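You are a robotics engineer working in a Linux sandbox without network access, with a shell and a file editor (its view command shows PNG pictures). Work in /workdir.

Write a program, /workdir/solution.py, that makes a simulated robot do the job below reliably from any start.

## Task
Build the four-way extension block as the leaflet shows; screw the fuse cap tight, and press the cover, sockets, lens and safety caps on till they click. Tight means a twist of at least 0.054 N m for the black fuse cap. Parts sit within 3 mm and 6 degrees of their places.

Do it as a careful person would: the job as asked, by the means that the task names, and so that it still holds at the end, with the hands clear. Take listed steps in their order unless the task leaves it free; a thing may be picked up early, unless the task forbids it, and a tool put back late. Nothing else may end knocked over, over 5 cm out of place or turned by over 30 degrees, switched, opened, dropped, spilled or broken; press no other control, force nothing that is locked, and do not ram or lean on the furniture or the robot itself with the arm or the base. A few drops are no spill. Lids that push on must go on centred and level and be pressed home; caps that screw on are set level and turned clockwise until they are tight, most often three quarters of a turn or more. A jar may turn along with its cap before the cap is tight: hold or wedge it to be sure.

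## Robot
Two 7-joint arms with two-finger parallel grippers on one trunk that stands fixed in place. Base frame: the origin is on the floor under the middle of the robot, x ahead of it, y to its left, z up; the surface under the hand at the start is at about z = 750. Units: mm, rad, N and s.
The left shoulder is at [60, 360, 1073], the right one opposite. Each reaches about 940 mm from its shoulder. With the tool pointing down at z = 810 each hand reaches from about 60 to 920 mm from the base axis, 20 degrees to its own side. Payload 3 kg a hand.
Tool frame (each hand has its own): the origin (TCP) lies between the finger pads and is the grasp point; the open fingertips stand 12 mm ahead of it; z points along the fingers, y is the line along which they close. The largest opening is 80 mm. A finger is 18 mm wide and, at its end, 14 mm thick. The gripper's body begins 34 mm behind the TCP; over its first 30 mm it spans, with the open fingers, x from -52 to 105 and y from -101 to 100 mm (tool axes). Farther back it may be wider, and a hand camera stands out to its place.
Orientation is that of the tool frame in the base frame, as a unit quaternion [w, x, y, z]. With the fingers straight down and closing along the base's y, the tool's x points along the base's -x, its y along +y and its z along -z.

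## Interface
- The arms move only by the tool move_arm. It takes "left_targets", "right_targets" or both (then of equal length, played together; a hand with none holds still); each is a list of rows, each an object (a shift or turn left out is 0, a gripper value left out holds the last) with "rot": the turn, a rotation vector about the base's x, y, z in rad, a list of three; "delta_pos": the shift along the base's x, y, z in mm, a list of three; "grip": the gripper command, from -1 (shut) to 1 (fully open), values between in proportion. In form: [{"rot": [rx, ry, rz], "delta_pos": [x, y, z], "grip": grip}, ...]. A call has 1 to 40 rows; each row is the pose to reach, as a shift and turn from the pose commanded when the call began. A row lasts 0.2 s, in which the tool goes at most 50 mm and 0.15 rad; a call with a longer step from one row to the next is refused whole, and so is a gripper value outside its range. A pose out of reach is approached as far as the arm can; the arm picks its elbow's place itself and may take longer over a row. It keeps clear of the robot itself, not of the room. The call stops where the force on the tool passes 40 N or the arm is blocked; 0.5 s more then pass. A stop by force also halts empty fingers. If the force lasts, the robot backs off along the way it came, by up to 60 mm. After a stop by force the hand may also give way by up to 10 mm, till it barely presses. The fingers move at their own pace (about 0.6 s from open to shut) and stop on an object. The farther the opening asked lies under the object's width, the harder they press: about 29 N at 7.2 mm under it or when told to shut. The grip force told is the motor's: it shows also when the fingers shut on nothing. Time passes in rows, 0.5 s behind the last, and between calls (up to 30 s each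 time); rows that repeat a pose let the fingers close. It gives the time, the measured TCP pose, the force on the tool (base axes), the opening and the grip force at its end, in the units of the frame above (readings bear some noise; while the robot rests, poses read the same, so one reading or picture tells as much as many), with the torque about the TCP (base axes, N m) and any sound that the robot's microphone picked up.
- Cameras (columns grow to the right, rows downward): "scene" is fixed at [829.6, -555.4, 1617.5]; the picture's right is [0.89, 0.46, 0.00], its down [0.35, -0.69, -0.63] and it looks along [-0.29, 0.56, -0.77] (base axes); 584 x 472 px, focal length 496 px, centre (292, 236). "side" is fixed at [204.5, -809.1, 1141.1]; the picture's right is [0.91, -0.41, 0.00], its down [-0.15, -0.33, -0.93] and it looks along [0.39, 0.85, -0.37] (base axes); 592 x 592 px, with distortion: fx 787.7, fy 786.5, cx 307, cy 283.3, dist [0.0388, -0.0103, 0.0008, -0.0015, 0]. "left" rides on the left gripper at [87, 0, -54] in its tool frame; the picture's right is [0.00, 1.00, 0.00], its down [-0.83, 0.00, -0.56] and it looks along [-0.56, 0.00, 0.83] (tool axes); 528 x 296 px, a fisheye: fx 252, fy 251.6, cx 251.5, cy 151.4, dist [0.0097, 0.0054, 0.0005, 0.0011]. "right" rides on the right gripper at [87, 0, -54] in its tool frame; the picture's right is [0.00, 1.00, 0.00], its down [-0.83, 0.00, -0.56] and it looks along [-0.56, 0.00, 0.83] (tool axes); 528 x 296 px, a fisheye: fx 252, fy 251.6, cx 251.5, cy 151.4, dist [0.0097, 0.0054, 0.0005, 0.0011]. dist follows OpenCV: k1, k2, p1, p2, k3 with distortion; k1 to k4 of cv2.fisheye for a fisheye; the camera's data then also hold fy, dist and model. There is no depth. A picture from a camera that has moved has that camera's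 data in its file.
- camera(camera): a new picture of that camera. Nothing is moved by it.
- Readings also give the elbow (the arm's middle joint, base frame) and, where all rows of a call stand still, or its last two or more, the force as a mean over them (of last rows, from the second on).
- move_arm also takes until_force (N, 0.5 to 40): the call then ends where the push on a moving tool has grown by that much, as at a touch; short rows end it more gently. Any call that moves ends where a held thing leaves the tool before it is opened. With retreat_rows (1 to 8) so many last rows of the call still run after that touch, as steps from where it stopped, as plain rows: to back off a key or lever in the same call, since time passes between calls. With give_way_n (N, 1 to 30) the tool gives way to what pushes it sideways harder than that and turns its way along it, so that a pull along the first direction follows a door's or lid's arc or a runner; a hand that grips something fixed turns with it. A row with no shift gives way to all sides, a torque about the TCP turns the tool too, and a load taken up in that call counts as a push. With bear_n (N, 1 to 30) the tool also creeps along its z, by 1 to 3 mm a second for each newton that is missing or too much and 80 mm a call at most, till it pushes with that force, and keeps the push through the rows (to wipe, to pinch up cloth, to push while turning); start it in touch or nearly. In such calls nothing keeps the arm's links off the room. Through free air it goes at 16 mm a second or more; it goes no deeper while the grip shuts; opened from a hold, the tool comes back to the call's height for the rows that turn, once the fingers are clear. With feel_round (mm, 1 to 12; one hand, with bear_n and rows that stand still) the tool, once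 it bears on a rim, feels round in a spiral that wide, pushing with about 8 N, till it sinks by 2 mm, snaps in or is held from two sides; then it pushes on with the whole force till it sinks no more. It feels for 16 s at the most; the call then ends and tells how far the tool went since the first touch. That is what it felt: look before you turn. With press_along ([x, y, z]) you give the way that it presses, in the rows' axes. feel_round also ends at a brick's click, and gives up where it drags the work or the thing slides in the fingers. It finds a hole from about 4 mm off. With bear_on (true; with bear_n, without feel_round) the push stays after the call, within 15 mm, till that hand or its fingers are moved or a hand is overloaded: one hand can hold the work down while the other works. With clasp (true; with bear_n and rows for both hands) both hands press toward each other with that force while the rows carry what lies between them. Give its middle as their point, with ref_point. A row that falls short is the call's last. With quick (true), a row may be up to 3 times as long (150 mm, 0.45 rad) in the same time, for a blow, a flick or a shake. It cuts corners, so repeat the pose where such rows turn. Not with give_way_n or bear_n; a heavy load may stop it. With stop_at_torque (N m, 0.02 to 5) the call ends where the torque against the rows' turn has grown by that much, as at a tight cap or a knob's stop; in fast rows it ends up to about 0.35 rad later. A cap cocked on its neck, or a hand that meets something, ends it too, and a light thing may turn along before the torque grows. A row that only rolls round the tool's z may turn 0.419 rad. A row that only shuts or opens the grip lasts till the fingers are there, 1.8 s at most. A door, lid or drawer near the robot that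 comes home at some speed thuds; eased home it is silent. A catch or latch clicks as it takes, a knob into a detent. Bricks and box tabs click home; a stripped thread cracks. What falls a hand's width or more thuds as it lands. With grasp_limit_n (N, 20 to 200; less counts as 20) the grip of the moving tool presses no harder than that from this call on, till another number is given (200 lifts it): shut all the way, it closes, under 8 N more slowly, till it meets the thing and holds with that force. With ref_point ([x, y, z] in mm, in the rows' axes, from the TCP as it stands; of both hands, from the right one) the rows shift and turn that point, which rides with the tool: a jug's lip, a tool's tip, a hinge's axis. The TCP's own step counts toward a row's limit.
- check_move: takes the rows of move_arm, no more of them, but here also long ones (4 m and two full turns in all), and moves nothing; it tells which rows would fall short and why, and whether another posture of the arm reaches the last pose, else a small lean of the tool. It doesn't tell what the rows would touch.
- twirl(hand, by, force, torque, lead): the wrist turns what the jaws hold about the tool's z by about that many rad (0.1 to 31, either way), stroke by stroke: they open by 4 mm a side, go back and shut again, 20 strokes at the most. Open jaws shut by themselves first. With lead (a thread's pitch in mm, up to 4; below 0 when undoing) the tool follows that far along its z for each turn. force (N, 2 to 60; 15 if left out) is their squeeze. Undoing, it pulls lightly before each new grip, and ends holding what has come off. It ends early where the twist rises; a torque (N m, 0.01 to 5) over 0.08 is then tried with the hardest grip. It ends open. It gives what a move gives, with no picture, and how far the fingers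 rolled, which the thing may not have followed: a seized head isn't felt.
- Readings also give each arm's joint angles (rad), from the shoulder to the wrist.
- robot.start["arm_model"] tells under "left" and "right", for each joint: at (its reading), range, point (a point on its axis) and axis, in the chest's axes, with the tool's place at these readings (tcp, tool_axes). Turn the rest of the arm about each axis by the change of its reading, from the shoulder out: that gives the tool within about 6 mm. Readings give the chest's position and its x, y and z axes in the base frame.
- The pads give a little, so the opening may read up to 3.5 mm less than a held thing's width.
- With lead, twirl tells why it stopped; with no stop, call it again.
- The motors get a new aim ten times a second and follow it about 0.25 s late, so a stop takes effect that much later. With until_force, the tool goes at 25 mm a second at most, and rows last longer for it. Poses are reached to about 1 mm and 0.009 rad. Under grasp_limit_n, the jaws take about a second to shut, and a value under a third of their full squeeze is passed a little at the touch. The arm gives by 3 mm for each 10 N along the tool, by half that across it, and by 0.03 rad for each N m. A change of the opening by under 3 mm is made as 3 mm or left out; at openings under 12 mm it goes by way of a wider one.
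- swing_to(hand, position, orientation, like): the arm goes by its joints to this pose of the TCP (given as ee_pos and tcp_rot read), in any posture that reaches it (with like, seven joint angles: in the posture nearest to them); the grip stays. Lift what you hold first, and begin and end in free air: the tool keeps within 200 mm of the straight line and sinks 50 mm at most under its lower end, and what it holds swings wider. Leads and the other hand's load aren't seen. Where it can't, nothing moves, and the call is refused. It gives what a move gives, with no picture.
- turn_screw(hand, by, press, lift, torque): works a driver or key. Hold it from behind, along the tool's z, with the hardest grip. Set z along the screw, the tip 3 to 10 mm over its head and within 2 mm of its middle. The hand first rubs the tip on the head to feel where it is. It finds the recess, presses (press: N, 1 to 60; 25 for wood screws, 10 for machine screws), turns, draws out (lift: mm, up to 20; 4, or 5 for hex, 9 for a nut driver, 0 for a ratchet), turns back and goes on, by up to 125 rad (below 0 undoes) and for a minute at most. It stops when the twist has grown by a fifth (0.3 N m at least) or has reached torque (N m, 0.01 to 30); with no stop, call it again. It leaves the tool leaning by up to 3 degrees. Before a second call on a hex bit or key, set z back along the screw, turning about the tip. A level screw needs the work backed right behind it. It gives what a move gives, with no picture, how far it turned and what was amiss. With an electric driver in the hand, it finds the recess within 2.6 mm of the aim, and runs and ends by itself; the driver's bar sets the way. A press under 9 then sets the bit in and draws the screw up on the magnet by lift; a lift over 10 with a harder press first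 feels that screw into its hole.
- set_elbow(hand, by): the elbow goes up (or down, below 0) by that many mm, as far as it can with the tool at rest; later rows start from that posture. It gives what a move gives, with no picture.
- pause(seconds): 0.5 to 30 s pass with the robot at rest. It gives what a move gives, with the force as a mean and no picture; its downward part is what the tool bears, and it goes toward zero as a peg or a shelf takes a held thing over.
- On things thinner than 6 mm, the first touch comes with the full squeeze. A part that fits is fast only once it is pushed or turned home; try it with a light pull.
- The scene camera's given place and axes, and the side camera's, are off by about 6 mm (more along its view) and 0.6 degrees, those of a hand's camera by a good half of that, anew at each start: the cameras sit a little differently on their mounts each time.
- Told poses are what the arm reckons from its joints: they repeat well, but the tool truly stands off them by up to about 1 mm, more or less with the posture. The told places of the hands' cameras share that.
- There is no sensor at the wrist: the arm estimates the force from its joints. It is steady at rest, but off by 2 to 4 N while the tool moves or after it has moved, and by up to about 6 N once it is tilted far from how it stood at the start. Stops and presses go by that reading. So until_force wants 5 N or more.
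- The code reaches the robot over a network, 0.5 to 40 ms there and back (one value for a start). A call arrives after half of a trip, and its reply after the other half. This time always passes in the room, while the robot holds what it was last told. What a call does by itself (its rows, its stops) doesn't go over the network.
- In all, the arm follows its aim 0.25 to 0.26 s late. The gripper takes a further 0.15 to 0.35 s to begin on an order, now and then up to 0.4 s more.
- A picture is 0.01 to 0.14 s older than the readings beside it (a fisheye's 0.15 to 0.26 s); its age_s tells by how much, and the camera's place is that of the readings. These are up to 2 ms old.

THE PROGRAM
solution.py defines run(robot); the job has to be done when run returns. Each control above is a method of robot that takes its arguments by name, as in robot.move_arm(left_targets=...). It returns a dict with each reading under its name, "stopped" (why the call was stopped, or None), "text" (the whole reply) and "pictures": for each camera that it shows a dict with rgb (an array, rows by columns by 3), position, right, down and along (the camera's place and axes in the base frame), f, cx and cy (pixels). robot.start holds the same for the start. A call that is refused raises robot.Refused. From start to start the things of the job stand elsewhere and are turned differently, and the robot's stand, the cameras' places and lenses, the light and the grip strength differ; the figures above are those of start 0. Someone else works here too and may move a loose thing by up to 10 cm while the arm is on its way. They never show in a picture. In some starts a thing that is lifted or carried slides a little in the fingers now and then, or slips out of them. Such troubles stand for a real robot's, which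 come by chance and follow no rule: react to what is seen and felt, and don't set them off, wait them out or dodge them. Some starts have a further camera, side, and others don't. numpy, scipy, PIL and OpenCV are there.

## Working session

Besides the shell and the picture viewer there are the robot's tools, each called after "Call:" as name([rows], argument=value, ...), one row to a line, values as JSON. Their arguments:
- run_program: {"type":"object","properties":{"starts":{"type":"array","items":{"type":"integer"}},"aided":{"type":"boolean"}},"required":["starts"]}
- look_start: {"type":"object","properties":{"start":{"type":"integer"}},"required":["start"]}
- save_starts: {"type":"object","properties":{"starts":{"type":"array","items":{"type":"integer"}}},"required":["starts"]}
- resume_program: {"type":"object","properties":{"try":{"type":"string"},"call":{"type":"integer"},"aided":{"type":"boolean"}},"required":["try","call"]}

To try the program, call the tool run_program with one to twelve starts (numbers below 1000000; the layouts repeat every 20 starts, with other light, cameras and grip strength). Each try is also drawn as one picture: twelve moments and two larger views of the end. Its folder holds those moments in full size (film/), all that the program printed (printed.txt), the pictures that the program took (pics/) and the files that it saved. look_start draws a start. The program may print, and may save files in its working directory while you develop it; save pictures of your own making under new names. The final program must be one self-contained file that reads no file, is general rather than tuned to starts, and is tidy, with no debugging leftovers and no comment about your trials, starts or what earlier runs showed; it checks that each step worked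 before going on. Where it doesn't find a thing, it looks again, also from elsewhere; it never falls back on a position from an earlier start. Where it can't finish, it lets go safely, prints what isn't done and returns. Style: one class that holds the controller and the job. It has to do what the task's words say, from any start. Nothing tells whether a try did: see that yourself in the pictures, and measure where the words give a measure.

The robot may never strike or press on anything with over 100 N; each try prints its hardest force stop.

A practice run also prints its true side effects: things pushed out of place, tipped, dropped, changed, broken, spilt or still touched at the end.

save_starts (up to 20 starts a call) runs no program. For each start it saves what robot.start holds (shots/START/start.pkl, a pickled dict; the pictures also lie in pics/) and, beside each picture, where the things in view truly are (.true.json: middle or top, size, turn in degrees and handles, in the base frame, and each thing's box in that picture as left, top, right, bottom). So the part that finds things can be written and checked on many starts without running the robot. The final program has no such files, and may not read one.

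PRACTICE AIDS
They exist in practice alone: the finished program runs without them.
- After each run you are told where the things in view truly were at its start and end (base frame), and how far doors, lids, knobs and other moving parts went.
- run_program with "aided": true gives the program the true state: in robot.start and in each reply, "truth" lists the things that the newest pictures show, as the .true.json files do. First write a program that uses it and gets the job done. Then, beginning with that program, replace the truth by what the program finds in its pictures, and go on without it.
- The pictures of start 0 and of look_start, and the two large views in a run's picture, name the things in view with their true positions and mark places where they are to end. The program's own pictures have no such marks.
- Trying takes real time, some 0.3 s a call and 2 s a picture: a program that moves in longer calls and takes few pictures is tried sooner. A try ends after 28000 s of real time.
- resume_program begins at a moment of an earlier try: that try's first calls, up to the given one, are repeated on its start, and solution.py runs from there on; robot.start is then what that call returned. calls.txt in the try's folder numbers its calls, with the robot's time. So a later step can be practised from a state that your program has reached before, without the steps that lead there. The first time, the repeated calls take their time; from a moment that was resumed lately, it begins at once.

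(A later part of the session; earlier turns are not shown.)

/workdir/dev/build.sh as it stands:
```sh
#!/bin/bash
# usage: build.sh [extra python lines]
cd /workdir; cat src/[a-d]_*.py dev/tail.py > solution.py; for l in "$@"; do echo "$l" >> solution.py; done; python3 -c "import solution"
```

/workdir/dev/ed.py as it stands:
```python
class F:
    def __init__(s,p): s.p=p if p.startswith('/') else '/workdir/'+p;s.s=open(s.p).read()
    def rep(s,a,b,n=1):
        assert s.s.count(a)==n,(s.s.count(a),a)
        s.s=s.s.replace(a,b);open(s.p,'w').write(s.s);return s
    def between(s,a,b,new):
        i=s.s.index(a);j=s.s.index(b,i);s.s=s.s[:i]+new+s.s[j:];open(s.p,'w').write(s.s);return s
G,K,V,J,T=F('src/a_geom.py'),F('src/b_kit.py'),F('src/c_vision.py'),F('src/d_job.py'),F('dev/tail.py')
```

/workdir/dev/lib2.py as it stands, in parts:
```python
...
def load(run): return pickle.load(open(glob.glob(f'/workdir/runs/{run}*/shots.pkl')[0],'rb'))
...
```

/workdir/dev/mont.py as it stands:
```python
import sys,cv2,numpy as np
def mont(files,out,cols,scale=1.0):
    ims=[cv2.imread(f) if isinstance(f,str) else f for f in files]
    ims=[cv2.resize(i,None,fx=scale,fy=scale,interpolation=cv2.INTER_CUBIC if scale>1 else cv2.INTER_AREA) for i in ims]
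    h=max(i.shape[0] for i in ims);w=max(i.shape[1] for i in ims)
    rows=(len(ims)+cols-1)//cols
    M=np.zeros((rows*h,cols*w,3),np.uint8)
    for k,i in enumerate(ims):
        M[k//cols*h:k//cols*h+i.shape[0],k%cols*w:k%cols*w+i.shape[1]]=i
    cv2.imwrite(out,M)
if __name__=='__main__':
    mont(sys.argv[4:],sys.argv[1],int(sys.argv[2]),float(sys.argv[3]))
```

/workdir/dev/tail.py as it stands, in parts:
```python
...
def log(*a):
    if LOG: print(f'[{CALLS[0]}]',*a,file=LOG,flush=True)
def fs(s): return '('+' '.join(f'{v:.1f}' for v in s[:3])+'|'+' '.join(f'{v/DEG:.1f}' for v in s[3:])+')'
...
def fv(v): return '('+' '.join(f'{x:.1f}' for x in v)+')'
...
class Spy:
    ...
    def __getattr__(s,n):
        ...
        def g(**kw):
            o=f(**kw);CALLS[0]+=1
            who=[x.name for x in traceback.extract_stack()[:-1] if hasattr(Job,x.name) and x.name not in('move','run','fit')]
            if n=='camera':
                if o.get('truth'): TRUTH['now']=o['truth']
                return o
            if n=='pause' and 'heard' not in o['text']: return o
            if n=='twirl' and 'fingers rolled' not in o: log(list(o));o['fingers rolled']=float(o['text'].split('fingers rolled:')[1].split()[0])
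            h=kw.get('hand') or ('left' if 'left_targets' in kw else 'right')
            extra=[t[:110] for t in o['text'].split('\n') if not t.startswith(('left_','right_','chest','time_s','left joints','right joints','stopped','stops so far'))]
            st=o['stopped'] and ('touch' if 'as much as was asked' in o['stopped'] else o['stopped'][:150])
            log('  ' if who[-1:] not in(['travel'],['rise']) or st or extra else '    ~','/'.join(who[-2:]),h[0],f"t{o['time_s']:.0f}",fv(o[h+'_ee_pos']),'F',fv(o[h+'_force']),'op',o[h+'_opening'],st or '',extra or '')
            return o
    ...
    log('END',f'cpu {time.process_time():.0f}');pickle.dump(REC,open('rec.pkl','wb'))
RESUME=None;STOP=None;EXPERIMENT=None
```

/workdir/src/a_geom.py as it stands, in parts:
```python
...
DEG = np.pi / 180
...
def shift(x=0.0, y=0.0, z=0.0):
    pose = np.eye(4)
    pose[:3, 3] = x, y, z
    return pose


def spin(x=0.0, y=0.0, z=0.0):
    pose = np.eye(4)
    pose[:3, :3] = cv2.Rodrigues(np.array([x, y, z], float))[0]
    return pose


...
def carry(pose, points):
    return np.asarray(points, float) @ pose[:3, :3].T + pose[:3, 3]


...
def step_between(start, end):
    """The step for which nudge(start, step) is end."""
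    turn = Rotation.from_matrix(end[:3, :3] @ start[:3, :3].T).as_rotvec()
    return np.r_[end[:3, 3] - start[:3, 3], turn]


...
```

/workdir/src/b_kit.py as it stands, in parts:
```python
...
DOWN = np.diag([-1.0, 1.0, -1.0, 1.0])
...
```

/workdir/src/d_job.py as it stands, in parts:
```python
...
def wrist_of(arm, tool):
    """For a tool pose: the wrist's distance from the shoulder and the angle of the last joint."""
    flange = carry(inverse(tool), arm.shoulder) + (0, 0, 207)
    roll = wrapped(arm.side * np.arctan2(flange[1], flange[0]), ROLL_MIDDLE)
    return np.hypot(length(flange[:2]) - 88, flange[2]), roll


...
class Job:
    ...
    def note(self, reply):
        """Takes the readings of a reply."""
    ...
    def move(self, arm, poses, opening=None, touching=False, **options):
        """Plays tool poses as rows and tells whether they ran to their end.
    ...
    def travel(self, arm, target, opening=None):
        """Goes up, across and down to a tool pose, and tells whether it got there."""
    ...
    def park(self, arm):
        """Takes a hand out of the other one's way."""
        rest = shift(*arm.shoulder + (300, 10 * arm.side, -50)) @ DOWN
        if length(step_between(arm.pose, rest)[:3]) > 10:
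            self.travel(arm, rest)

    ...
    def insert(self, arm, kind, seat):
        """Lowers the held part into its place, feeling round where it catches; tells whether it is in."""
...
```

```bash
cd /workdir && sed -n 1,75p runs/010_start47/log.txt | cut -c1-220; head -c 1500 runs/010_start47/calls.txt
```

```text
[1]     ~ park/travel r t3 (360.1 -369.8 1023.2) F (-0.7 -1.5 0.7) op 80.2  
[2]     ~ look_from/travel l t5 (559.8 129.9 969.9) F (-2.3 0.6 -0.8) op 80.2  
[5]     ~ look_from/travel l t19 (676.3 8.6 972.3) F (-1.0 0.2 -0.2) op 80.2  
[8]     ~ look_from/travel l t23 (679.1 55.6 893.4) F (-1.1 0.3 0.0) op 80.2  
[11]     ~ look_from/travel l t27 (679.1 55.7 842.7) F (-1.4 -0.8 -0.1) op 80.2  
[14]     ~ look_from/travel l t33 (680.3 56.2 842.3) F (-2.0 -0.6 1.8) op 80.2  
[15]     ~ look_from/travel l t34 (680.0 55.6 842.8) F (-1.1 0.9 0.4) op 80.2  
[18]     ~ look_from/travel l t39 (679.8 55.9 872.3) F (-0.9 0.3 0.2) op 80.2  
[20] calib left True q0.67 (2.4 1.0 -3.1|-0.3 -0.4 -0.6) (680.2 -48.9 762.3|0.0 0.0 0.2) T-err(0.2 1.1 0.6) yaw 0 Ttilt 0
[21]     ~ park/travel l t46 (429.1 301.6 989.8) F (-0.3 -0.1 0.9) op 80.2  
[22]     ~ park/travel l t48 (360.1 370.4 1022.6) F (-0.6 1.6 1.4) op 80.2  
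[23]     ~ look_from/travel r t51 (676.4 -110.9 971.8) F (-1.3 0.1 -0.4) op 80.2  
[26]     ~ look_from/travel r t55 (680.3 -156.3 892.2) F (-0.6 -0.2 -0.3) op 80.2  
[29]     ~ look_from/travel r t59 (680.0 -155.9 841.8) F (-0.5 -0.9 -0.9) op 80.2  
[32]     ~ look_from/travel r t65 (679.6 -155.2 842.2) F (0.3 -0.3 -0.8) op 80.2  
[33]     ~ look_from/travel r t67 (679.5 -155.4 842.0) F (-0.3 -0.8 -1.1) op 80.2  
[36]     ~ look_from/travel r t72 (678.5 -155.6 871.9) F (0.0 -1.1 -0.8) op 80.2  
[38] calib right True q0.70 (-2.5 0.1 3.2|-0.2 0.1 -0.4) (679.2 -50.5 762.0|-0.0 0.0 0.3) T-err(-0.8 -0.5 0.4) yaw 0 Ttilt 0
[39]     ~ look_from/travel r t78 (719.1 -173.7 903.1) F (-0.2 -0.3 -1.1) op 80.2  
[40]     ~ look_from/travel r t80 (729.4 -180.2 912.4) F (-0.4 -1.0 -0.6) op 80.2  
[43]     ~ look_from/travel r t84 (729.4 -400.4 911.9) F (-1.7 0.3 0.2) op 80.2  
[46]     ~ look_from/travel r t87 (539.5 -399.6 911.9) F (0.3 -0.1 -1.0) op 80.2  
[49]     ~ look_from/travel r t90 (539.9 -179.2 912.0) F (-1.0 -1.2 -0.4) op 80.2  
[52]     ~ park/travel r t94 (360.0 -369.6 1022.5) F (-1.3 -1.1 -0.6) op 80.2  
[53]     ~ look_from/travel l t98 (730.1 80.2 912.1) F (-0.7 0.8 0.2) op 80.2  
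[56]    look_from/travel l t102 (728.6 238.9 910.6) F (-1.2 1.0 0.8) op 80.2 stopped in row 8 (left hand): the arm was blocked (forearm on something outside); the commanded pose is now the measured one ['the left forearm
[59]    look_from/travel l t105 (672.2 254.6 911.8) F (-0.3 -1.0 1.9) op 80.2 stopped in row 6 (left hand): the arm was blocked; the commanded pose is now the measured one ['the left forearm leant on something, up to 66 
[62]    look_from/travel l t109 (539.7 80.3 911.5) F (-0.5 -1.5 0.4) op 80.2  ['the left forearm leant on something, up to 8 N']
[64] spot cover 0.74 (788.0 -50.4 762.1|0.0 0.0 0.2)
[64] spot switch 0.43 (792.4 227.1 762.1|-0.0 0.0 175.4)
[64] spot green rail 0.67 (675.7 256.9 762.1|0.0 0.0 -179.8)
[64] spot blue rail 0.62 (727.6 261.6 762.1|-0.0 -0.0 0.1)
[64] spot brown rail 0.53 (626.1 258.2 762.1|0.0 -0.0 0.2)
[64] spot safety cap 0.71 (717.1 -431.1 762.1|-0.0 0.0 0.5)
[64] spot safety cap 0.51 (535.0 -218.2 750.1|-0.0 0.0 10.7)
[64] spot socket 0.73 (533.9 -294.2 750.1|0.0 0.0 -174.2)
[64] spot socket 0.63 (716.8 -280.6 762.1|0.0 -0.0 180.0)
[64] spot socket 0.59 (633.4 -354.9 762.1|0.0 -0.0 1.5)
[64] spot socket 0.56 (715.9 -355.7 762.1|0.0 0.0 0.1)
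[64] spot lens 0.50 (803.4 -323.2 762.1|-0.0 -0.0 -15.0)
[64] spot inlet 0.73 (809.7 378.3 762.1|0.0 0.0 144.7)
[64] spot fuse cap 0.66 (798.8 -269.7 762.1|0.0 0.0 45.0)
[64] spot fuse 0.58 (795.4 172.6 762.1|-0.0 0.0 -180.0)
[64] ===== inlet 0 cpu 49
[65]    look_from/travel l t142 (700.4 256.5 872.8) F (-2.2 1.3 -0.9) op 80.2 stopped in row 10 (left hand): the arm was blocked; the commanded pose is now the measured one ['the left forearm leant on something, up to 22
[67]  confirm False 0.12 0.12 (809.7 378.3 762.1|0.0 0.0 144.7)
[68]    look_from/travel l t146 (711.4 261.5 883.3) F (-1.5 -0.2 0.1) op 80.2 stopped in row 4 (left hand): the arm was blocked (forearm on something outside); the commanded pose is now the measured one ['the left forear
[70] spot inlet 0.60 (809.8 378.0 762.1|0.0 0.0 -34.6)
[70]  TAKE FAILED 0.05
[71]    look_from/travel l t149 (718.1 269.2 880.9) F (-1.0 0.9 1.2) op 80.2 stopped in row 5 (left hand): the arm was blocked (forearm on something outside); the commanded pose is now the measured one ['the left forearm
[73]  confirm True 0.69 0.69 (809.8 378.3 762.1|0.0 0.0 -34.4)
[74]    look_from/travel l t153 (721.4 268.8 882.2) F (-1.4 0.5 -0.7) op 42.2 stopped in row 4 (left hand): the arm was blocked; the commanded pose is now the measured one ['the left forearm leant on something, up to 40 
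[76]  settle 0.65>0.65 (809.9 378.2 762.2|0.0 0.0 -34.6)
[76]  pinch left final cost 0.9 w28 s0.64 (810.0 378.1 788.5|0.0 0.0 -124.5) -> (679.1 103.3 791.4|0.0 0.0 -89.8) T-err(0.0 2.1 0.8) yaw -1 Ttilt 0
[77]    pinch/travel l t156 (725.8 273.9 878.0) F (-1.8 -0.7 1.8) op 36.9 stopped in row 5 (left hand): the arm was blocked (forearm on something outside); the commanded pose is now the measured one ['the left forearm le
[78]    pinch/rise l t157 (725.3 274.3 882.6) F (-1.1 1.0 0.1) op 36.9 stopped in row 2 (left hand): the arm was blocked; the commanded pose is now the measured one ['the left forearm leant on something, up to 15 N', 'ha
[79]    park/travel l t158 (724.0 273.9 882.6) F (-0.2 -1.5 1.6) op 36.9 stopped in row 4 (left hand): the arm was blocked; the commanded pose is now the measured one ['the left forearm leant on something, up to 13 N', '
[80]    look_from/travel r t162 (729.8 -179.2 911.9) F (-0.7 -0.1 0.0) op 80.2  ['hardest press of base, trunk or arm so far: 58 N']
[83]    park/travel l t164 (715.9 274.3 884.5) F (0.0 0.3 2.5) op 36.9 stopped in row 4 (left hand): the arm was blocked; the commanded pose is now the measured one ['the left forearm leant on something, up to 49 N', 'ha
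[84]    look_from/travel r t167 (729.8 -399.4 911.8) F (0.0 -0.4 -1.5) op 80.2  ['the left forearm leant on something, up to 5 N', 'hardest press of base, trunk or arm so far: 58 N']
[87]    park/travel l t169 (711.9 273.6 885.3) F (-2.2 0.2 0.2) op 36.9 stopped in row 4 (left hand): the arm was blocked; the commanded pose is now the measured one ['the left forearm leant on something, up to 35 N', 'h
[88]    look_from/travel r t172 (540.0 -399.2 912.3) F (-0.8 -0.6 -0.3) op 80.2  ['hardest press of base, trunk or arm so far: 58 N']
[91]    park/travel l t174 (692.8 276.2 890.9) F (-2.1 -1.0 -2.6) op 36.9 stopped in row 4 (left hand): the arm was blocked; the commanded pose is now the measured one ['the left forearm leant on something, up to 70 N', 
[92]    look_from/travel r t177 (540.2 -178.7 911.6) F (0.2 -0.8 -0.2) op 80.2  ['the left forearm leant on something, up to 11 N', 'hardest press of base, trunk or arm so far: 58 N']
[95]    park/travel r t181 (360.1 -369.5 1022.4) F (-1.0 -0.3 0.0) op 80.2  ['the left forearm leant on something, up to 8 N', 'hardest press of base, trunk or arm so far: 58 N']
[96]    look_from/travel l t184 (730.2 79.8 912.4) F (-0.8 -0.5 1.9) op 79.8  ['hardest press of base, trunk or arm so far: 58 N']
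[99]    look_from/travel l t187 (730.0 297.5 912.0) F (-0.4 -1.2 -0.2) op 79.8 stopped in row 10 (left hand): the arm was blocked (forearm on something outside); the commanded pose is now the measured one ['the left fore
[102]    look_from/travel l t191 (539.5 300.5 911.2) F (-1.5 0.6 2.1) op 79.8  ['hardest press of base, trunk or arm so far: 58 N']
[105]    look_from/travel l t194 (539.6 79.8 911.8) F (-0.5 -0.6 1.3) op 79.8  ['hardest press of base, trunk or arm so far: 58 N']
[107] spot cover 0.77 (787.9 -50.4 762.1|0.0 0.0 0.2)
[107] spot switch 0.42 (795.1 227.6 762.1|0.0 0.0 -170.4)
[107] spot green rail 0.63 (675.7 254.6 762.1|0.0 0.0 -179.8)
[107] spot blue rail 0.64 (727.4 253.2 762.1|-0.0 -0.0 0.1)
[107] spot brown rail 0.46 (624.1 255.6 768.1|-0.0 -0.0 0.2)
[107] spot safety cap 0.69 (717.1 -431.0 762.1|0.0 0.0 -0.1)
1 2.8 s move_arm
2 5.1 s move_arm
3 6.2 s pause
4 6.2 s camera
5 19.1 s move_arm
6 20.1 s pause
7 20.1 s camera
8 22.6 s move_arm
9 23.6 s pause
10 23.7 s camera
11 27.1 s move_arm
12 28.1 s pause
13 28.1 s camera
14 33.0 s move_arm
15 34.5 s move_arm
16 35.5 s pause
17 35.5 s camera
18 39.4 s move_arm
19 40.5 s pause
20 40.5 s camera
21 45.9 s move_arm
22 47.8 s move_arm
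23 51.4 s move_arm
24 52.4 s pause
25 52.5 s camera
26 54.8 s move_arm
27 55.8 s pause
28 55.8 s camera
29 59.2 s move_arm
30 60.3 s pause
31 60.3 s camera
32 65.4 s move_arm
33 66.9 s move_arm
34 67.9 s pause
35 67.9 s camera
36 71.8 s move_arm
37 72.8 s pause
38 72.9 s camera
39 78.0 s move_arm
40 79.9 s move_arm
41 81.0 s pause
42 81.0 s camera
43 83.5 s move_arm
44 84.6 s pause
45 84.6 s camera
46 86.9 s move_arm
47 88.0 s pause
48 88.0 s camera
49 90.5 s move_arm
50 91.6 s pause
51 91.6 s camera
52 94.5 s move_arm
53 98.5 s move_arm
54 99.5 s pause
55 99.5 s camera
56 102.4 s move_arm
57 103.5 s pause
58 103.5 s camera
59 105.1 s move_arm
60 106.1 s pause
61 106.1 s camera
62 108.7 s move_arm
63 109.7 s pause
64 109.7 s camera
65 142.2 s move_arm
66 143.2 s pause
67 143.2 s camera
68 145.7 s move_arm
69 146.7 s pause
70 146.7 s camera
71 148.7 s move_arm
72 149.8 s pause
73 149.8 s camera
74 152.9 s move_arm
75 153.9 s pause
76 153.9 s camera
77 156.2 s move_arm
78 157.1 s move_arm
79 158.3 s move_arm
80 162.1 s move_arm
81 163.1 s pause
82 163.1 s camera
83 164.4 s move_arm
84 166.9 s move_arm
85 168.0
```

View /workdir/runs/010_start47/film.png

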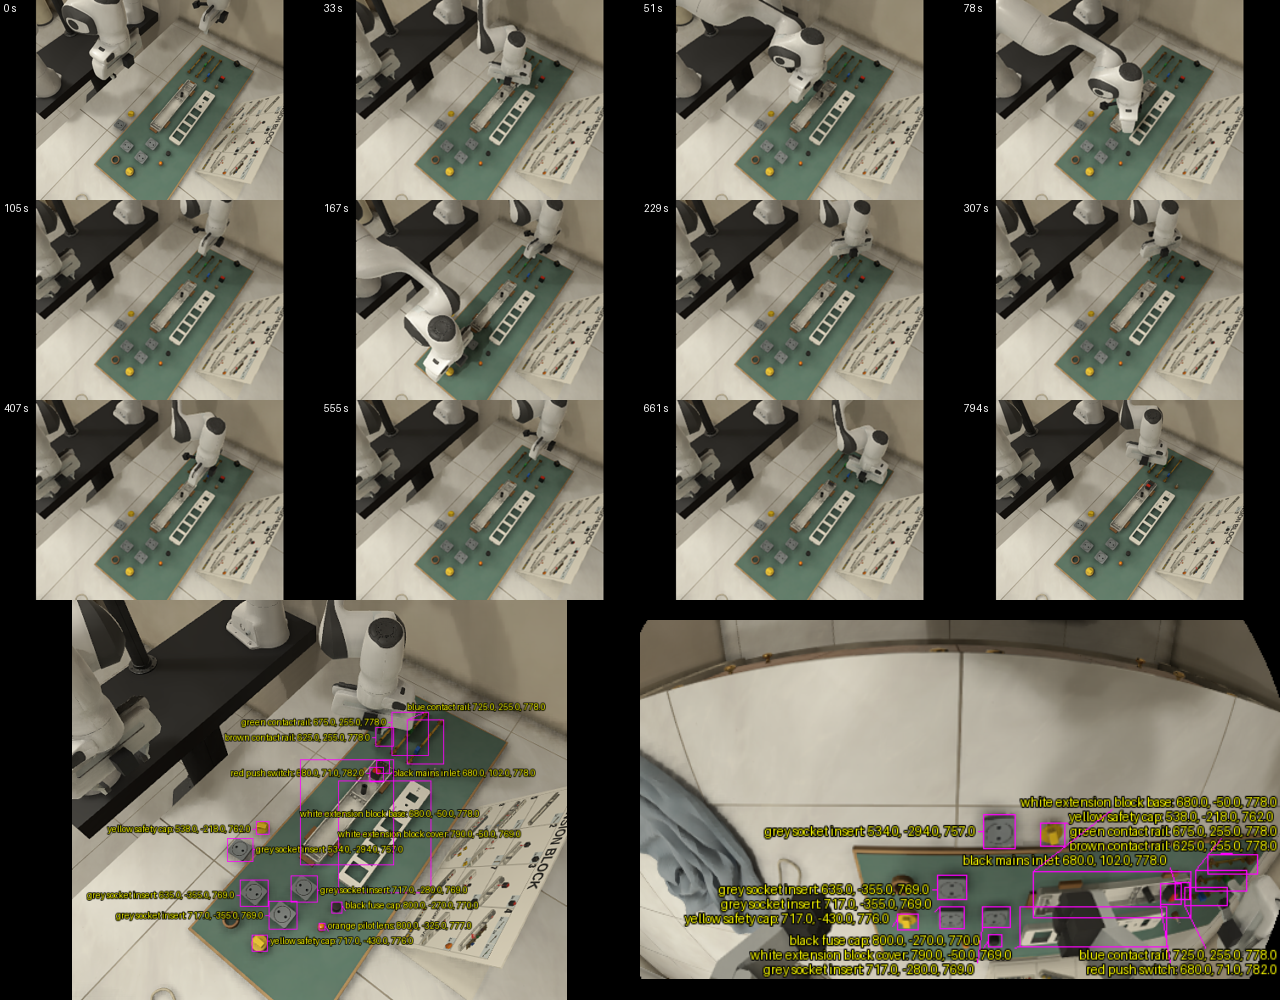

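```bash
cd /workdir && ls runs/010_start47/film runs/010_start47/pics | head -40; grep -n "leant" runs/010_start50/log.txt | cut -c1-250 | head -5; ls shots
```

```text
runs/010_start47/film:
00_0s.png
01_33s.png
02_51s.png
03_78s.png
04_105s.png
05_167s.png
06_229s.png
07_307s.png
08_407s.png
09_555s.png
10_661s.png
11_794s.png

runs/010_start47/pics:
000_left.json
000_left.png
000_right.json
000_right.png
000_scene.json
000_scene.png
000_side.json
000_side.png
005_left.json
005_left.png
009_left.json
009_left.png
012_left.json
012_left.png
016_left.json
016_left.png
021_left.json
021_left.png
025_left.json
025_left.png
032_right.json
032_right.png
035_right.json
035_right.png
039_right.json
26:[56]    look_from/travel l t97 (628.7 195.2 910.6) F (1.3 0.2 0.3) op 80.0 stopped in row 7 (left hand): the arm was blocked; the commanded pose is now the measured one ['the left forearm leant on something, up to 47 N']
0
1
10
11
12
13
14
15
16
17
18
19
2
3
4
5
6
7
8
9
```

```bash
cd /workdir && cat dev/x1.py | head -20; cd dev && python3 - <<'E'
from ed import *
T.rep("""'op',o[h+'_opening'],st or '',extra or '')""","""'op',o[h+'_opening'],*(['E',fv(o[h+'_elbow']),np.round(o[h+'_joint angles'],2).tolist()] if ELBOW else []),st or '',extra or '')""")
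T.rep("RESUME=None;STOP=None;EXPERIMENT=None","RESUME=None;STOP=None;EXPERIMENT=None;ELBOW=False")
E
cat > /workdir/dev/x2.py <<'E'
ELBOW=True
def EXPERIMENT(j):
    arm=j.arms[0]
    blk=shift(680,-50,762)
    j.block=blk
    log(j.robot.start['arm_model']['left'])
    def se(by=200):
        o=j.robot.set_elbow(hand=arm.name,by=by);j.note(o);log(o['text'][:0])
    for rep in (0,1):
        for y, z, yaw in ((60, 210, 0), (105, 130, 0), (105, 80, 60), (105, 80, -90), (105, 110, -165)):
            tool = shift(*carry(blk, (0, 0, z)) + (0, arm.side * y, 0)) @ spin(z=arm.side * yaw * DEG) @ DOWN
            j.travel(arm,tool)
            if rep: se()
        j.park(arm)
        if rep==0:
            j.travel(arm,shift(730,80,912)@DOWN)
        se();se()
        j.travel(arm,shift(730,300,912)@DOWN)
        se()
E
cd /workdir; dev/build.sh "$(cat dev/x2.py)"
```

```text
def EXPERIMENT(j):
    arm=j.arms[1];R=j.robot.r
    def st(tag,cam=True):
        o=R.pause(seconds=0.5);j.note(o)
        t=(R.camera(camera='right') if cam else o).get('truth') or []
        c=[(x['centre'],x['yaw'],x['tilt'],x['foot_top_z'],{k:v for k,v in x.items() if k not in('name','centre','yaw','tilt','foot_top_z','size')}) for x in t if 'fuse cap' in x['name']]
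        b=[x['yaw'] for x in t if 'block cover' in x['name']]
        log(tag,fs(posture_of(arm,arm.pose)),'T',o['right_wrist_torque'][2],'Fz',o['right_force'][2],'g',o['right_grasp_force'],c if cam else '',b if cam else '',[l for l in o['text'].split('\n') if 'heard' in l])
    arm.aim=arm.pose
    st('start')
    for i in range(14):
        o=j.robot.twirl(hand='right',by=2,force=15,torque=0.07,lead=1.3);j.note(o);st('tw')
        if o['stopped']: break
    arm.aim=arm.pose
    j.set_opening(arm,0);st('shut')
    for s,n in ((1,3),(-1,8),(1,16)):
        for i in range(n):
            j.move(arm,[arm.aim@spin(z=s*.025),arm.aim@spin(z=s*.05)],touching=True);st('roll')
    j.set_opening(arm,32);st('open')
    for tq in (.07,.1,.15,.25):
```

Call:
run_program(starts=[47], aided=true)

```text
start 47: the program ran to its end; ended at 68 s after 30 calls; force stops 0; side effects: none; picture: runs/011_start47/film.png
truly, at the start (base frame, mm): black mains inlet middle [810.0, 376.0, 773.0], turned -124.0 degrees; brown contact rail middle [625.0, 255.0, 778.0], turned -90.0 degrees; green contact rail middle [675.0, 255.0, 778.0], turned -90.0 degrees; blue contact rail middle [725.0, 255.0, 778.0], turned -90.0 degrees; red push switch middle [795.0, 225.0, 779.0], turned -90.0 degrees; cartridge fuse middle [795.0, 170.0, 778.0], turned -90.0 degrees; white extension block cover middle [790.0, -50.0, 769.0], turned -90.0 degrees; black fuse cap middle [800.0, -270.0, 770.0], turned -90.0 degrees; orange pilot lens middle [800.0, -325.0, 777.0], turned -90.0 degrees; grey socket insert middle [534.0, -294.0, 757.0], turned -85.0 degrees; grey socket insert middle [635.0, -355.0, 769.0], turned -90.0 degrees; grey socket insert middle [717.0, -280.0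, 769.0], turned -90.0 degrees; grey socket insert middle [717.0, -355.0, 769.0], turned -90.0 degrees; yellow safety cap middle [538.0, -218.0, 762.0], turned 114.0 degrees; yellow safety cap middle [717.0, -430.0, 776.0], turned -90.0 degrees; white extension block base middle [680.0, -50.0, 778.0], turned -90.0 degrees
truly, at the end (base frame, mm): black mains inlet middle [810.0, 376.0, 773.0], turned -124.0 degrees; brown contact rail middle [625.0, 255.0, 778.0], turned -90.0 degrees; green contact rail middle [675.0, 255.0, 778.0], turned -90.0 degrees; blue contact rail middle [725.0, 255.0, 778.0], turned -90.0 degrees; red push switch middle [795.0, 225.0, 779.0], turned -90.0 degrees; cartridge fuse middle [795.0, 170.0, 778.0], turned -90.0 degrees; white extension block cover middle [790.0, -50.0, 769.0], turned -90.0 degrees; black fuse cap middle [800.0, -270.0, 770.0], turned -90.0 degrees; orange pilot lens middle [800.0, -325.0, 777.0], turned -90.0 degrees; grey socket insert middle [534.0, -294.0, 757.0], turned -85.0 degrees; grey socket insert middle [635.0, -355.0, 769.0], turned -90.0 degrees; grey socket insert middle [717.0, -280.0, 769.0], turned -90.0 degrees; grey socket insert middle [717.0, -355.0, 769.0], turned -90.0 degrees; yellow safety cap middle [538.0, -218.0, 762.0], turned 114.0 degrees; yellow safety cap middle [717.0, -430.0, 776.0], turned -90.0 degrees; white extension block base middle [680.0, -50.0, 778.0], turned -90.0 degrees
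```

```bash
cd /workdir && head -1 runs/011_start47/log.txt | cut -c1-1500;  tail -n +2 runs/011_start47/log.txt | sed 's/F ([^)]*) op [0-9.]* //' | cut -c1-330
```

```text
[0] {'at': [0.11135, 0.18919, 0.07156, 1.90555, -0.0178, 1.05104, 0.18867], 'range': [[-2.86234, 2.86234], [-1.72788, 1.72788], [-2.86234, 2.86234], [0.10472, 3.03687], [-2.86234, 2.86234], [-0.57596, 3.12414], [-3.64774, 2.07694]], 'point': [[60.0, 360.0, 0.0], [60.0, 360.0, 0.0], [119.1, 353.4, 310.4], [198.7, 338.6, 294.9], [566.1, 269.4, 174.4], [566.1, 269.4, 174.4], [652.2, 253.1, 67.1]], 'axis': [[0.0, 0.0, -1.0], [0.1111, 0.9938, 0.0], [-0.1869, 0.0209, -0.9822], [0.1806, 0.9835, -0.0134], [-0.8506, 0.163, 0.4998], [0.1894, 0.9819, 0.002], [0.0032, -0.0026, 1.0]], 'slides': [False, False, False, False, False, False, False], 'tcp': [651.9, 253.3, -32.9], 'tool_axes': [[-1.0, 0.0018, 0.0032], [0.0018, 1.0, 0.0026], [-0.0032, 0.0026, -1.0]]}
[1]     ~ travel l t3 (679.9 9.8 971.9) E (283.0 254.0 1287.0) [0.39, 0.61, 0.16, 1.46, -0.1, 1.08, 0.57]  
[2]     ~ travel l t5 (680.2 55.0 892.3) E (296.1 264.8 1278.2) [0.34, 0.64, 0.14, 1.62, -0.11, 0.89, 0.52]  
[3]     ~ travel l t8 (680.1 55.0 842.0) E (298.9 234.0 1257.0) [0.5, 0.72, -0.06, 1.62, 0.05, 0.8, 1.47]  
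[4]     ~ travel l t12 (679.5 55.3 841.9) E (324.0 288.0 1250.8) [0.16, 0.75, 0.35, 1.62, -0.32, 0.83, -0.55]  
[5]     ~ travel l t14 (680.1 55.2 842.1) E (329.0 297.1 1246.9) [0.11, 0.77, 0.41, 1.61, -0.38, 0.84, -0.89]  
[6]     ~ travel l t18 (679.7 54.6 871.7) E (334.0 329.8 1247.9) [-0.07, 0.79, 0.65, 1.6, -0.57, 0.94, -2.1]  
[7]     ~ park/travel l t22 (429.5 301.3 990.2) E (-4.0 284.8 1383.8) [-0.4, -0.49, 0.57, 2.72, 0.34, 0.87, -0.73]  
[8]     ~ park/travel l t24 (360.1 370.2 1023.2) E (-86.1 235.0 1337.1) [-0.51, -0.85, 0.48, 2.86, 0.4, 1.1, -0.36]  
[9]     ~ travel l t28 (730.2 79.8 911.7) E (344.8 339.0 1230.9) [-0.12, 0.86, 0.71, 1.4, -0.59, 1.1, 0.69]  
[10]     l t30 (730.2 79.5 912.3) E (315.1 267.9 1256.1) [0.31, 0.72, 0.11, 1.42, -0.09, 1.0, 0.44]  ['left hand out of reach, approached as far as the arm can: row 1']
[10] 
[11]     l t30 (730.4 80.2 912.3) E (315.0 269.1 1255.9) [0.31, 0.72, 0.11, 1.42, -0.09, 1.0, 0.44]  ['left hand out of reach, approached as far as the arm can: row 1']
[11] 
[12]     ~ travel l t33 (730.0 300.2 912.5) E (295.1 347.0 1298.9) [0.04, 0.55, 0.06, 1.71, -0.04, 0.88, 0.11]  
[13]     l t34 (730.0 300.1 912.4) E (295.1 347.0 1298.9) [0.04, 0.55, 0.06, 1.71, -0.04, 0.88, 0.11]  ['left hand out of reach, approached as far as the arm can: row 1']
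[13] 
[14]     ~ travel l t37 (680.1 9.7 972.1) E (282.1 253.0 1286.9) [0.4, 0.6, 0.15, 1.46, -0.09, 1.08, 0.56]  
[15]     l t38 (680.1 9.8 972.3) E (282.1 253.0 1286.9) [0.4, 0.6, 0.15, 1.46, -0.09, 1.08, 0.56]  ['left hand out of reach, approached as far as the arm can: row 1']
[15] 
[16]     ~ travel l t40 (679.7 55.0 891.7) E (294.9 262.9 1278.1) [0.35, 0.64, 0.13, 1.63, -0.1, 0.88, 0.51]  
[17]     l t40 (679.7 54.9 891.8) E (294.9 262.9 1278.1) [0.35, 0.64, 0.13, 1.62, -0.1, 0.88, 0.51]  ['left hand out of reach, approached as far as the arm can: row 1']
[17] 
[18]     ~ travel l t43 (679.9 55.2 841.7) E (298.1 232.2 1256.9) [0.52, 0.72, -0.07, 1.62, 0.06, 0.8, 1.47]  
[19]     l t44 (679.9 55.1 841.8) E (298.1 232.2 1256.9) [0.52, 0.72, -0.07, 1.62, 0.06, 0.8, 1.47]  ['left hand out of reach, approached as far as the arm can: row 1']
[19] 
[20]     ~ travel l t49 (680.0 55.2 842.1) E (323.9 286.0 1249.9) [0.17, 0.75, 0.34, 1.61, -0.31, 0.83, -0.56]  
[21]     ~ travel l t50 (680.0 54.6 842.6) E (329.1 295.9 1246.9) [0.12, 0.77, 0.4, 1.61, -0.37, 0.85, -0.9]  
[22]     l t51 (680.1 54.7 842.1) E (318.1 273.1 1253.1) [0.25, 0.74, 0.24, 1.61, -0.21, 0.82, -0.99]  ['left hand out of reach, approached as far as the arm can: row 1']
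[22] 
[23]     ~ travel l t55 (680.2 54.7 872.2) E (323.9 307.8 1259.1) [0.05, 0.74, 0.49, 1.61, -0.42, 0.9, -2.18]  
[24]     l t56 (679.6 54.8 871.6) E (314.1 289.2 1265.1) [0.17, 0.7, 0.35, 1.62, -0.29, 0.87, -2.26]  ['left hand out of reach, approached as far as the arm can: row 1']
[24] 
[25]     ~ park/travel l t60 (429.2 301.4 989.5) E (3.0 345.9 1394.0) [-0.0, -0.43, 0.17, 2.74, 0.1, 0.82, -0.54]  
[26]     ~ park/travel l t62 (359.8 369.9 1022.8) E (-97.9 324.0 1356.9) [-0.16, -0.77, 0.13, 2.88, 0.1, 1.03, -0.12]  
[27]     l t63 (359.9 369.9 1022.7) E (-97.9 324.0 1356.9) [-0.16, -0.77, 0.13, 2.88, 0.1, 1.03, -0.12]  ['left hand out of reach, approached as far as the arm can: row 1']
[27] 
[28]     l t64 (359.9 369.9 1022.7) E (-97.9 324.0 1356.9) [-0.16, -0.77, 0.13, 2.88, 0.1, 1.03, -0.12]  ['left hand out of reach, approached as far as the arm can: row 1']
[28] 
[29]     ~ travel l t68 (730.1 300.5 911.7) E (298.0 364.0 1297.1) [-0.08, 0.56, 0.2, 1.7, -0.14, 0.9, 0.17]  
[30]     l t68 (730.0 300.6 911.9) E (296.8 364.2 1297.0) [-0.08, 0.56, 0.2, 1.7, -0.14, 0.9, 0.17]  ['left hand out of reach, approached as far as the arm can: row 1']
[30] 
[30] END cpu 2
```

```bash
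cd /workdir && ls shots/7/pics && python3 - <<'E'
import cv2,glob,json,os,numpy as np,sys
sys.path.insert(0,'dev')
from mont import mont
ims=[]
for s in range(20):
    p=f'shots/{s}/pics/000_side.png'
    if not os.path.exists(p): p=f'shots/{s}/pics/000_scene.png'
    im=cv2.resize(cv2.imread(p),(300,280))
    t=json.load(open(f'shots/{s}/pics/000_scene.true.json'))
    t=t if isinstance(t,list) else t['things']
    b=[x for x in t if 'block base' in x['name']]
    cv2.putText(im,f"{s} {b[0].get('centre',b[0].get('middle'))[:2] if b else ''}",(3,14),0,.5,(0,255,255));ims.append(im)
mont(ims,'tmp/m.png',5)
E
```

```text
000_left.json
000_left.png
000_left.true.json
000_right.json
000_right.png
000_right.true.json
000_scene.json
000_scene.png
000_scene.true.json
000_side.json
000_side.png
000_side.true.json
```

View /workdir/tmp/m.png

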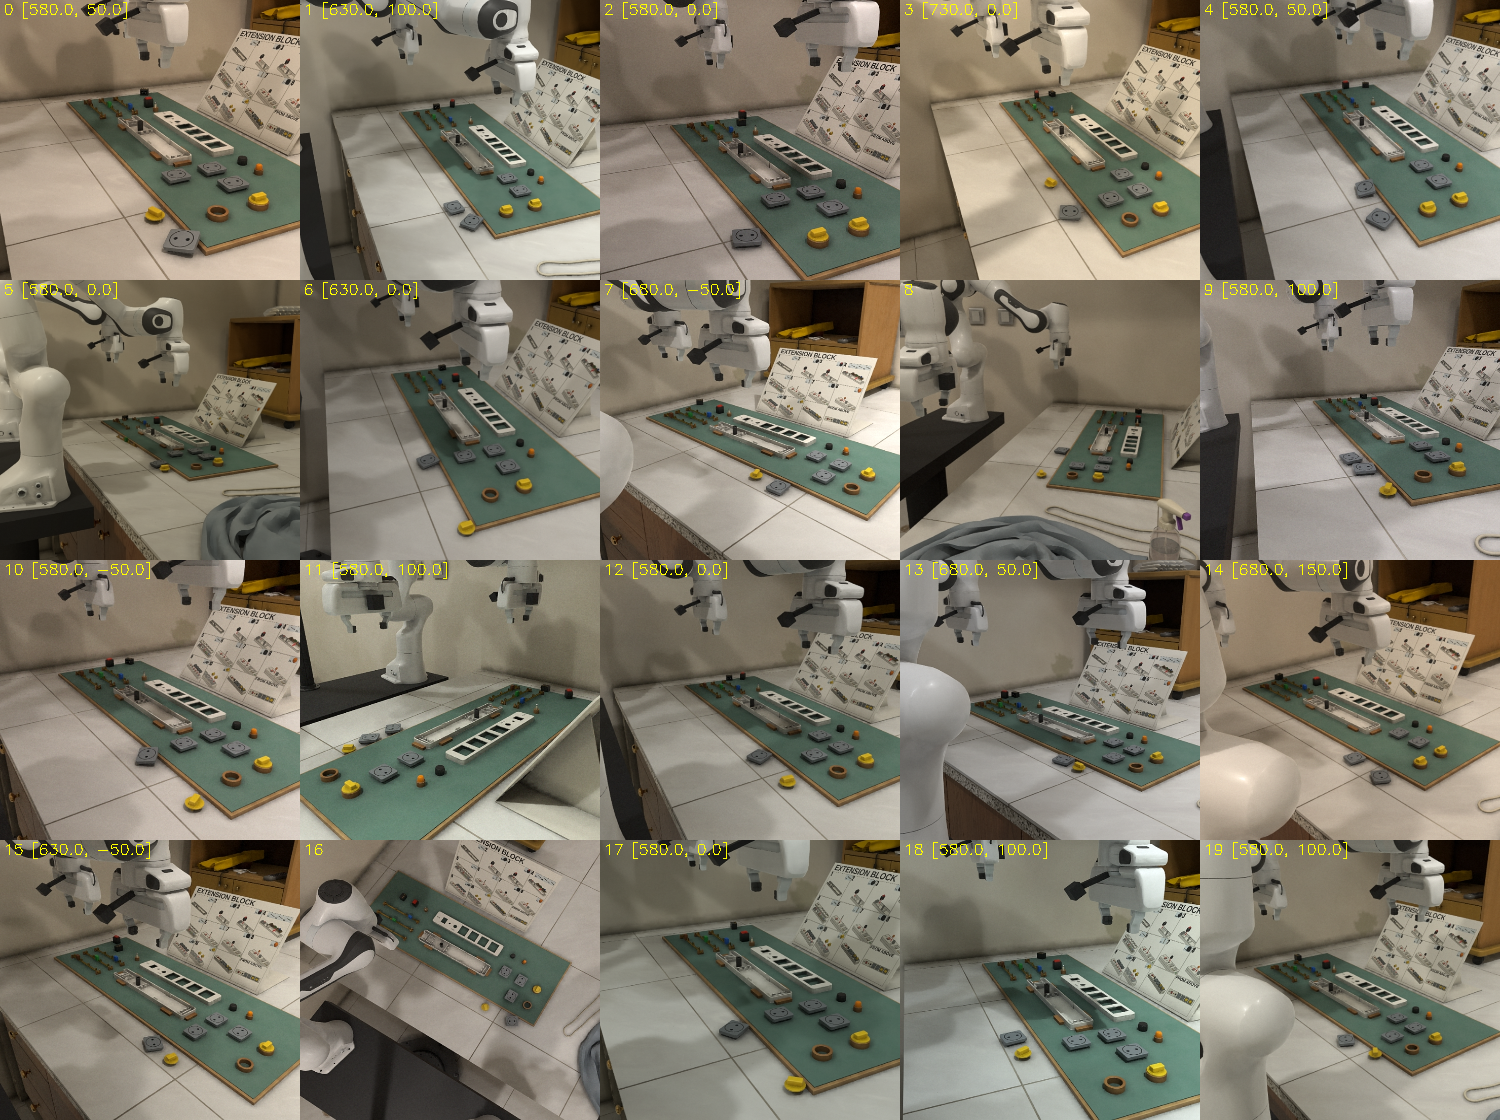

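```bash
cd /workdir && cat > /workdir/dev/x2.py <<'E'
ELBOW=True
def EXPERIMENT(j):
    arm=j.arms[0]
    blk=shift(680,-50,762)
    j.block=blk
    def sw(tool=None,j3=-.25,like=None):
        tool=arm.pose if tool is None else tool
        q=np.array(j.robot.pause(seconds=.5)['left_joint angles'])
        az=-arm.side*np.arctan2(*(tool[:2,3]-arm.shoulder[:2])[::-1])
        like=like or [az-.7*j3,q[1],j3,q[3],-.8*j3,q[5],wrist_of(arm,tool)[1]]
        t=time.time()
        try:
            o=j.robot.swing_to(hand=arm.name,position=tool[:3,3].tolist(),orientation=np.roll(Rotation.from_matrix(tool[:3,:3]).as_quat(),1).tolist(),like=[float(x) for x in like])
            j.note(o);arm.aim=tool;log(np.round(like,2).tolist(),fs(step_between(tool,arm.pose)),round(time.time()-t,1))
        except j.robot.Refused as e: log('REF',e)
    for y, z, yaw in ((60, 210, 0), (105, 130, 0), (105, 80, 60), (105, 80, -90), (105, 110, -165)):
        tool = shift(*carry(blk, (0, 0, z)) + (0, arm.side * y, 0)) @ spin(z=arm.side * yaw * DEG) @ DOWN
        j.travel(arm,tool)
        sw()
    sw(shift(360,370,1023)@DOWN,like=[0,-.77,0,2.88,0,1.03,0])
    j.travel(arm,shift(730,80,912)@DOWN);sw()
    j.travel(arm,shift(730,300,912)@DOWN);sw()
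    j.travel(arm,shift(820,370,850)@DOWN);sw()
    j.move(arm,[arm.aim])
    j.travel(arm,shift(440,300,912)@DOWN);sw()
    j.travel(arm,shift(440,80,912)@DOWN);sw()
    j.travel(arm,shift(680,80,880)@spin(x=.4)@DOWN);sw()
    j.travel(arm,shift(680,80,880)@spin(x=-.4)@DOWN);sw()
    j.park(arm);sw()
    j.travel(arm,shift(730,80,912)@DOWN);sw()
    j.park(arm)
    j.travel(arm,shift(730,80,912)@DOWN)
E
cd /workdir; dev/build.sh "$(cat dev/x2.py)"
```

```text
(no output)
```

Call:
run_program(starts=[47], aided=true)

```text
start 47: the program ran to its end; ended at 87 s after 48 calls; force stops 0; side effects: none; picture: runs/012_start47/film.png
truly, at the start (base frame, mm): black mains inlet middle [810.0, 376.0, 773.0], turned -124.0 degrees; brown contact rail middle [625.0, 255.0, 778.0], turned -90.0 degrees; green contact rail middle [675.0, 255.0, 778.0], turned -90.0 degrees; blue contact rail middle [725.0, 255.0, 778.0], turned -90.0 degrees; red push switch middle [795.0, 225.0, 779.0], turned -90.0 degrees; cartridge fuse middle [795.0, 170.0, 778.0], turned -90.0 degrees; white extension block cover middle [790.0, -50.0, 769.0], turned -90.0 degrees; black fuse cap middle [800.0, -270.0, 770.0], turned -90.0 degrees; orange pilot lens middle [800.0, -325.0, 777.0], turned -90.0 degrees; grey socket insert middle [534.0, -294.0, 757.0], turned -85.0 degrees; grey socket insert middle [635.0, -355.0, 769.0], turned -90.0 degrees; grey socket insert middle [717.0, -280.0, 769.0], turned -90.0 degrees; grey socket insert middle [717.0, -355.0, 769.0], turned -90.0 degrees; yellow safety cap middle [538.0, -218.0, 762.0], turned 114.0 degrees; yellow safety cap middle [717.0, -430.0, 776.0], turned -90.0 degrees; white extension block base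 middle [680.0, -50.0, 778.0], turned -90.0 degrees
truly, at the end (base frame, mm): black mains inlet middle [810.0, 376.0, 773.0], turned -124.0 degrees; brown contact rail middle [625.0, 255.0, 778.0], turned -90.0 degrees; green contact rail middle [675.0, 255.0, 778.0], turned -90.0 degrees; blue contact rail middle [725.0, 255.0, 778.0], turned -90.0 degrees; red push switch middle [795.0, 225.0, 779.0], turned -90.0 degrees; cartridge fuse middle [795.0, 170.0, 778.0], turned -90.0 degrees; white extension block cover middle [790.0, -50.0, 769.0], turned -90.0 degrees; black fuse cap middle [800.0, -270.0, 770.0], turned -90.0 degrees; orange pilot lens middle [800.0, -325.0, 777.0], turned -90.0 degrees; grey socket insert middle [534.0, -294.0, 757.0], turned -85.0 degrees; grey socket insert middle [635.0, -355.0, 769.0], turned -90.0 degrees; grey socket insert middle [717.0, -280.0, 769.0], turned -90.0 degrees; grey socket insert middle [717.0, -355.0, 769.0], turned -90.0 degrees; yellow safety cap middle [538.0, -218.0, 762.0], turned 114.0 degrees; yellow safety cap middle [717.0, -430.0, 776.0], turned -90.0 degrees; white extension block base middle [680.0, -50.0, 778.0], turned -90.0 degrees
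truly, parts that move: top left built-in cupboard drawer slides from 0 (shut) to 353 (open) mm: 0 at the start, 0 to 0 on the way, 0 at the end
```

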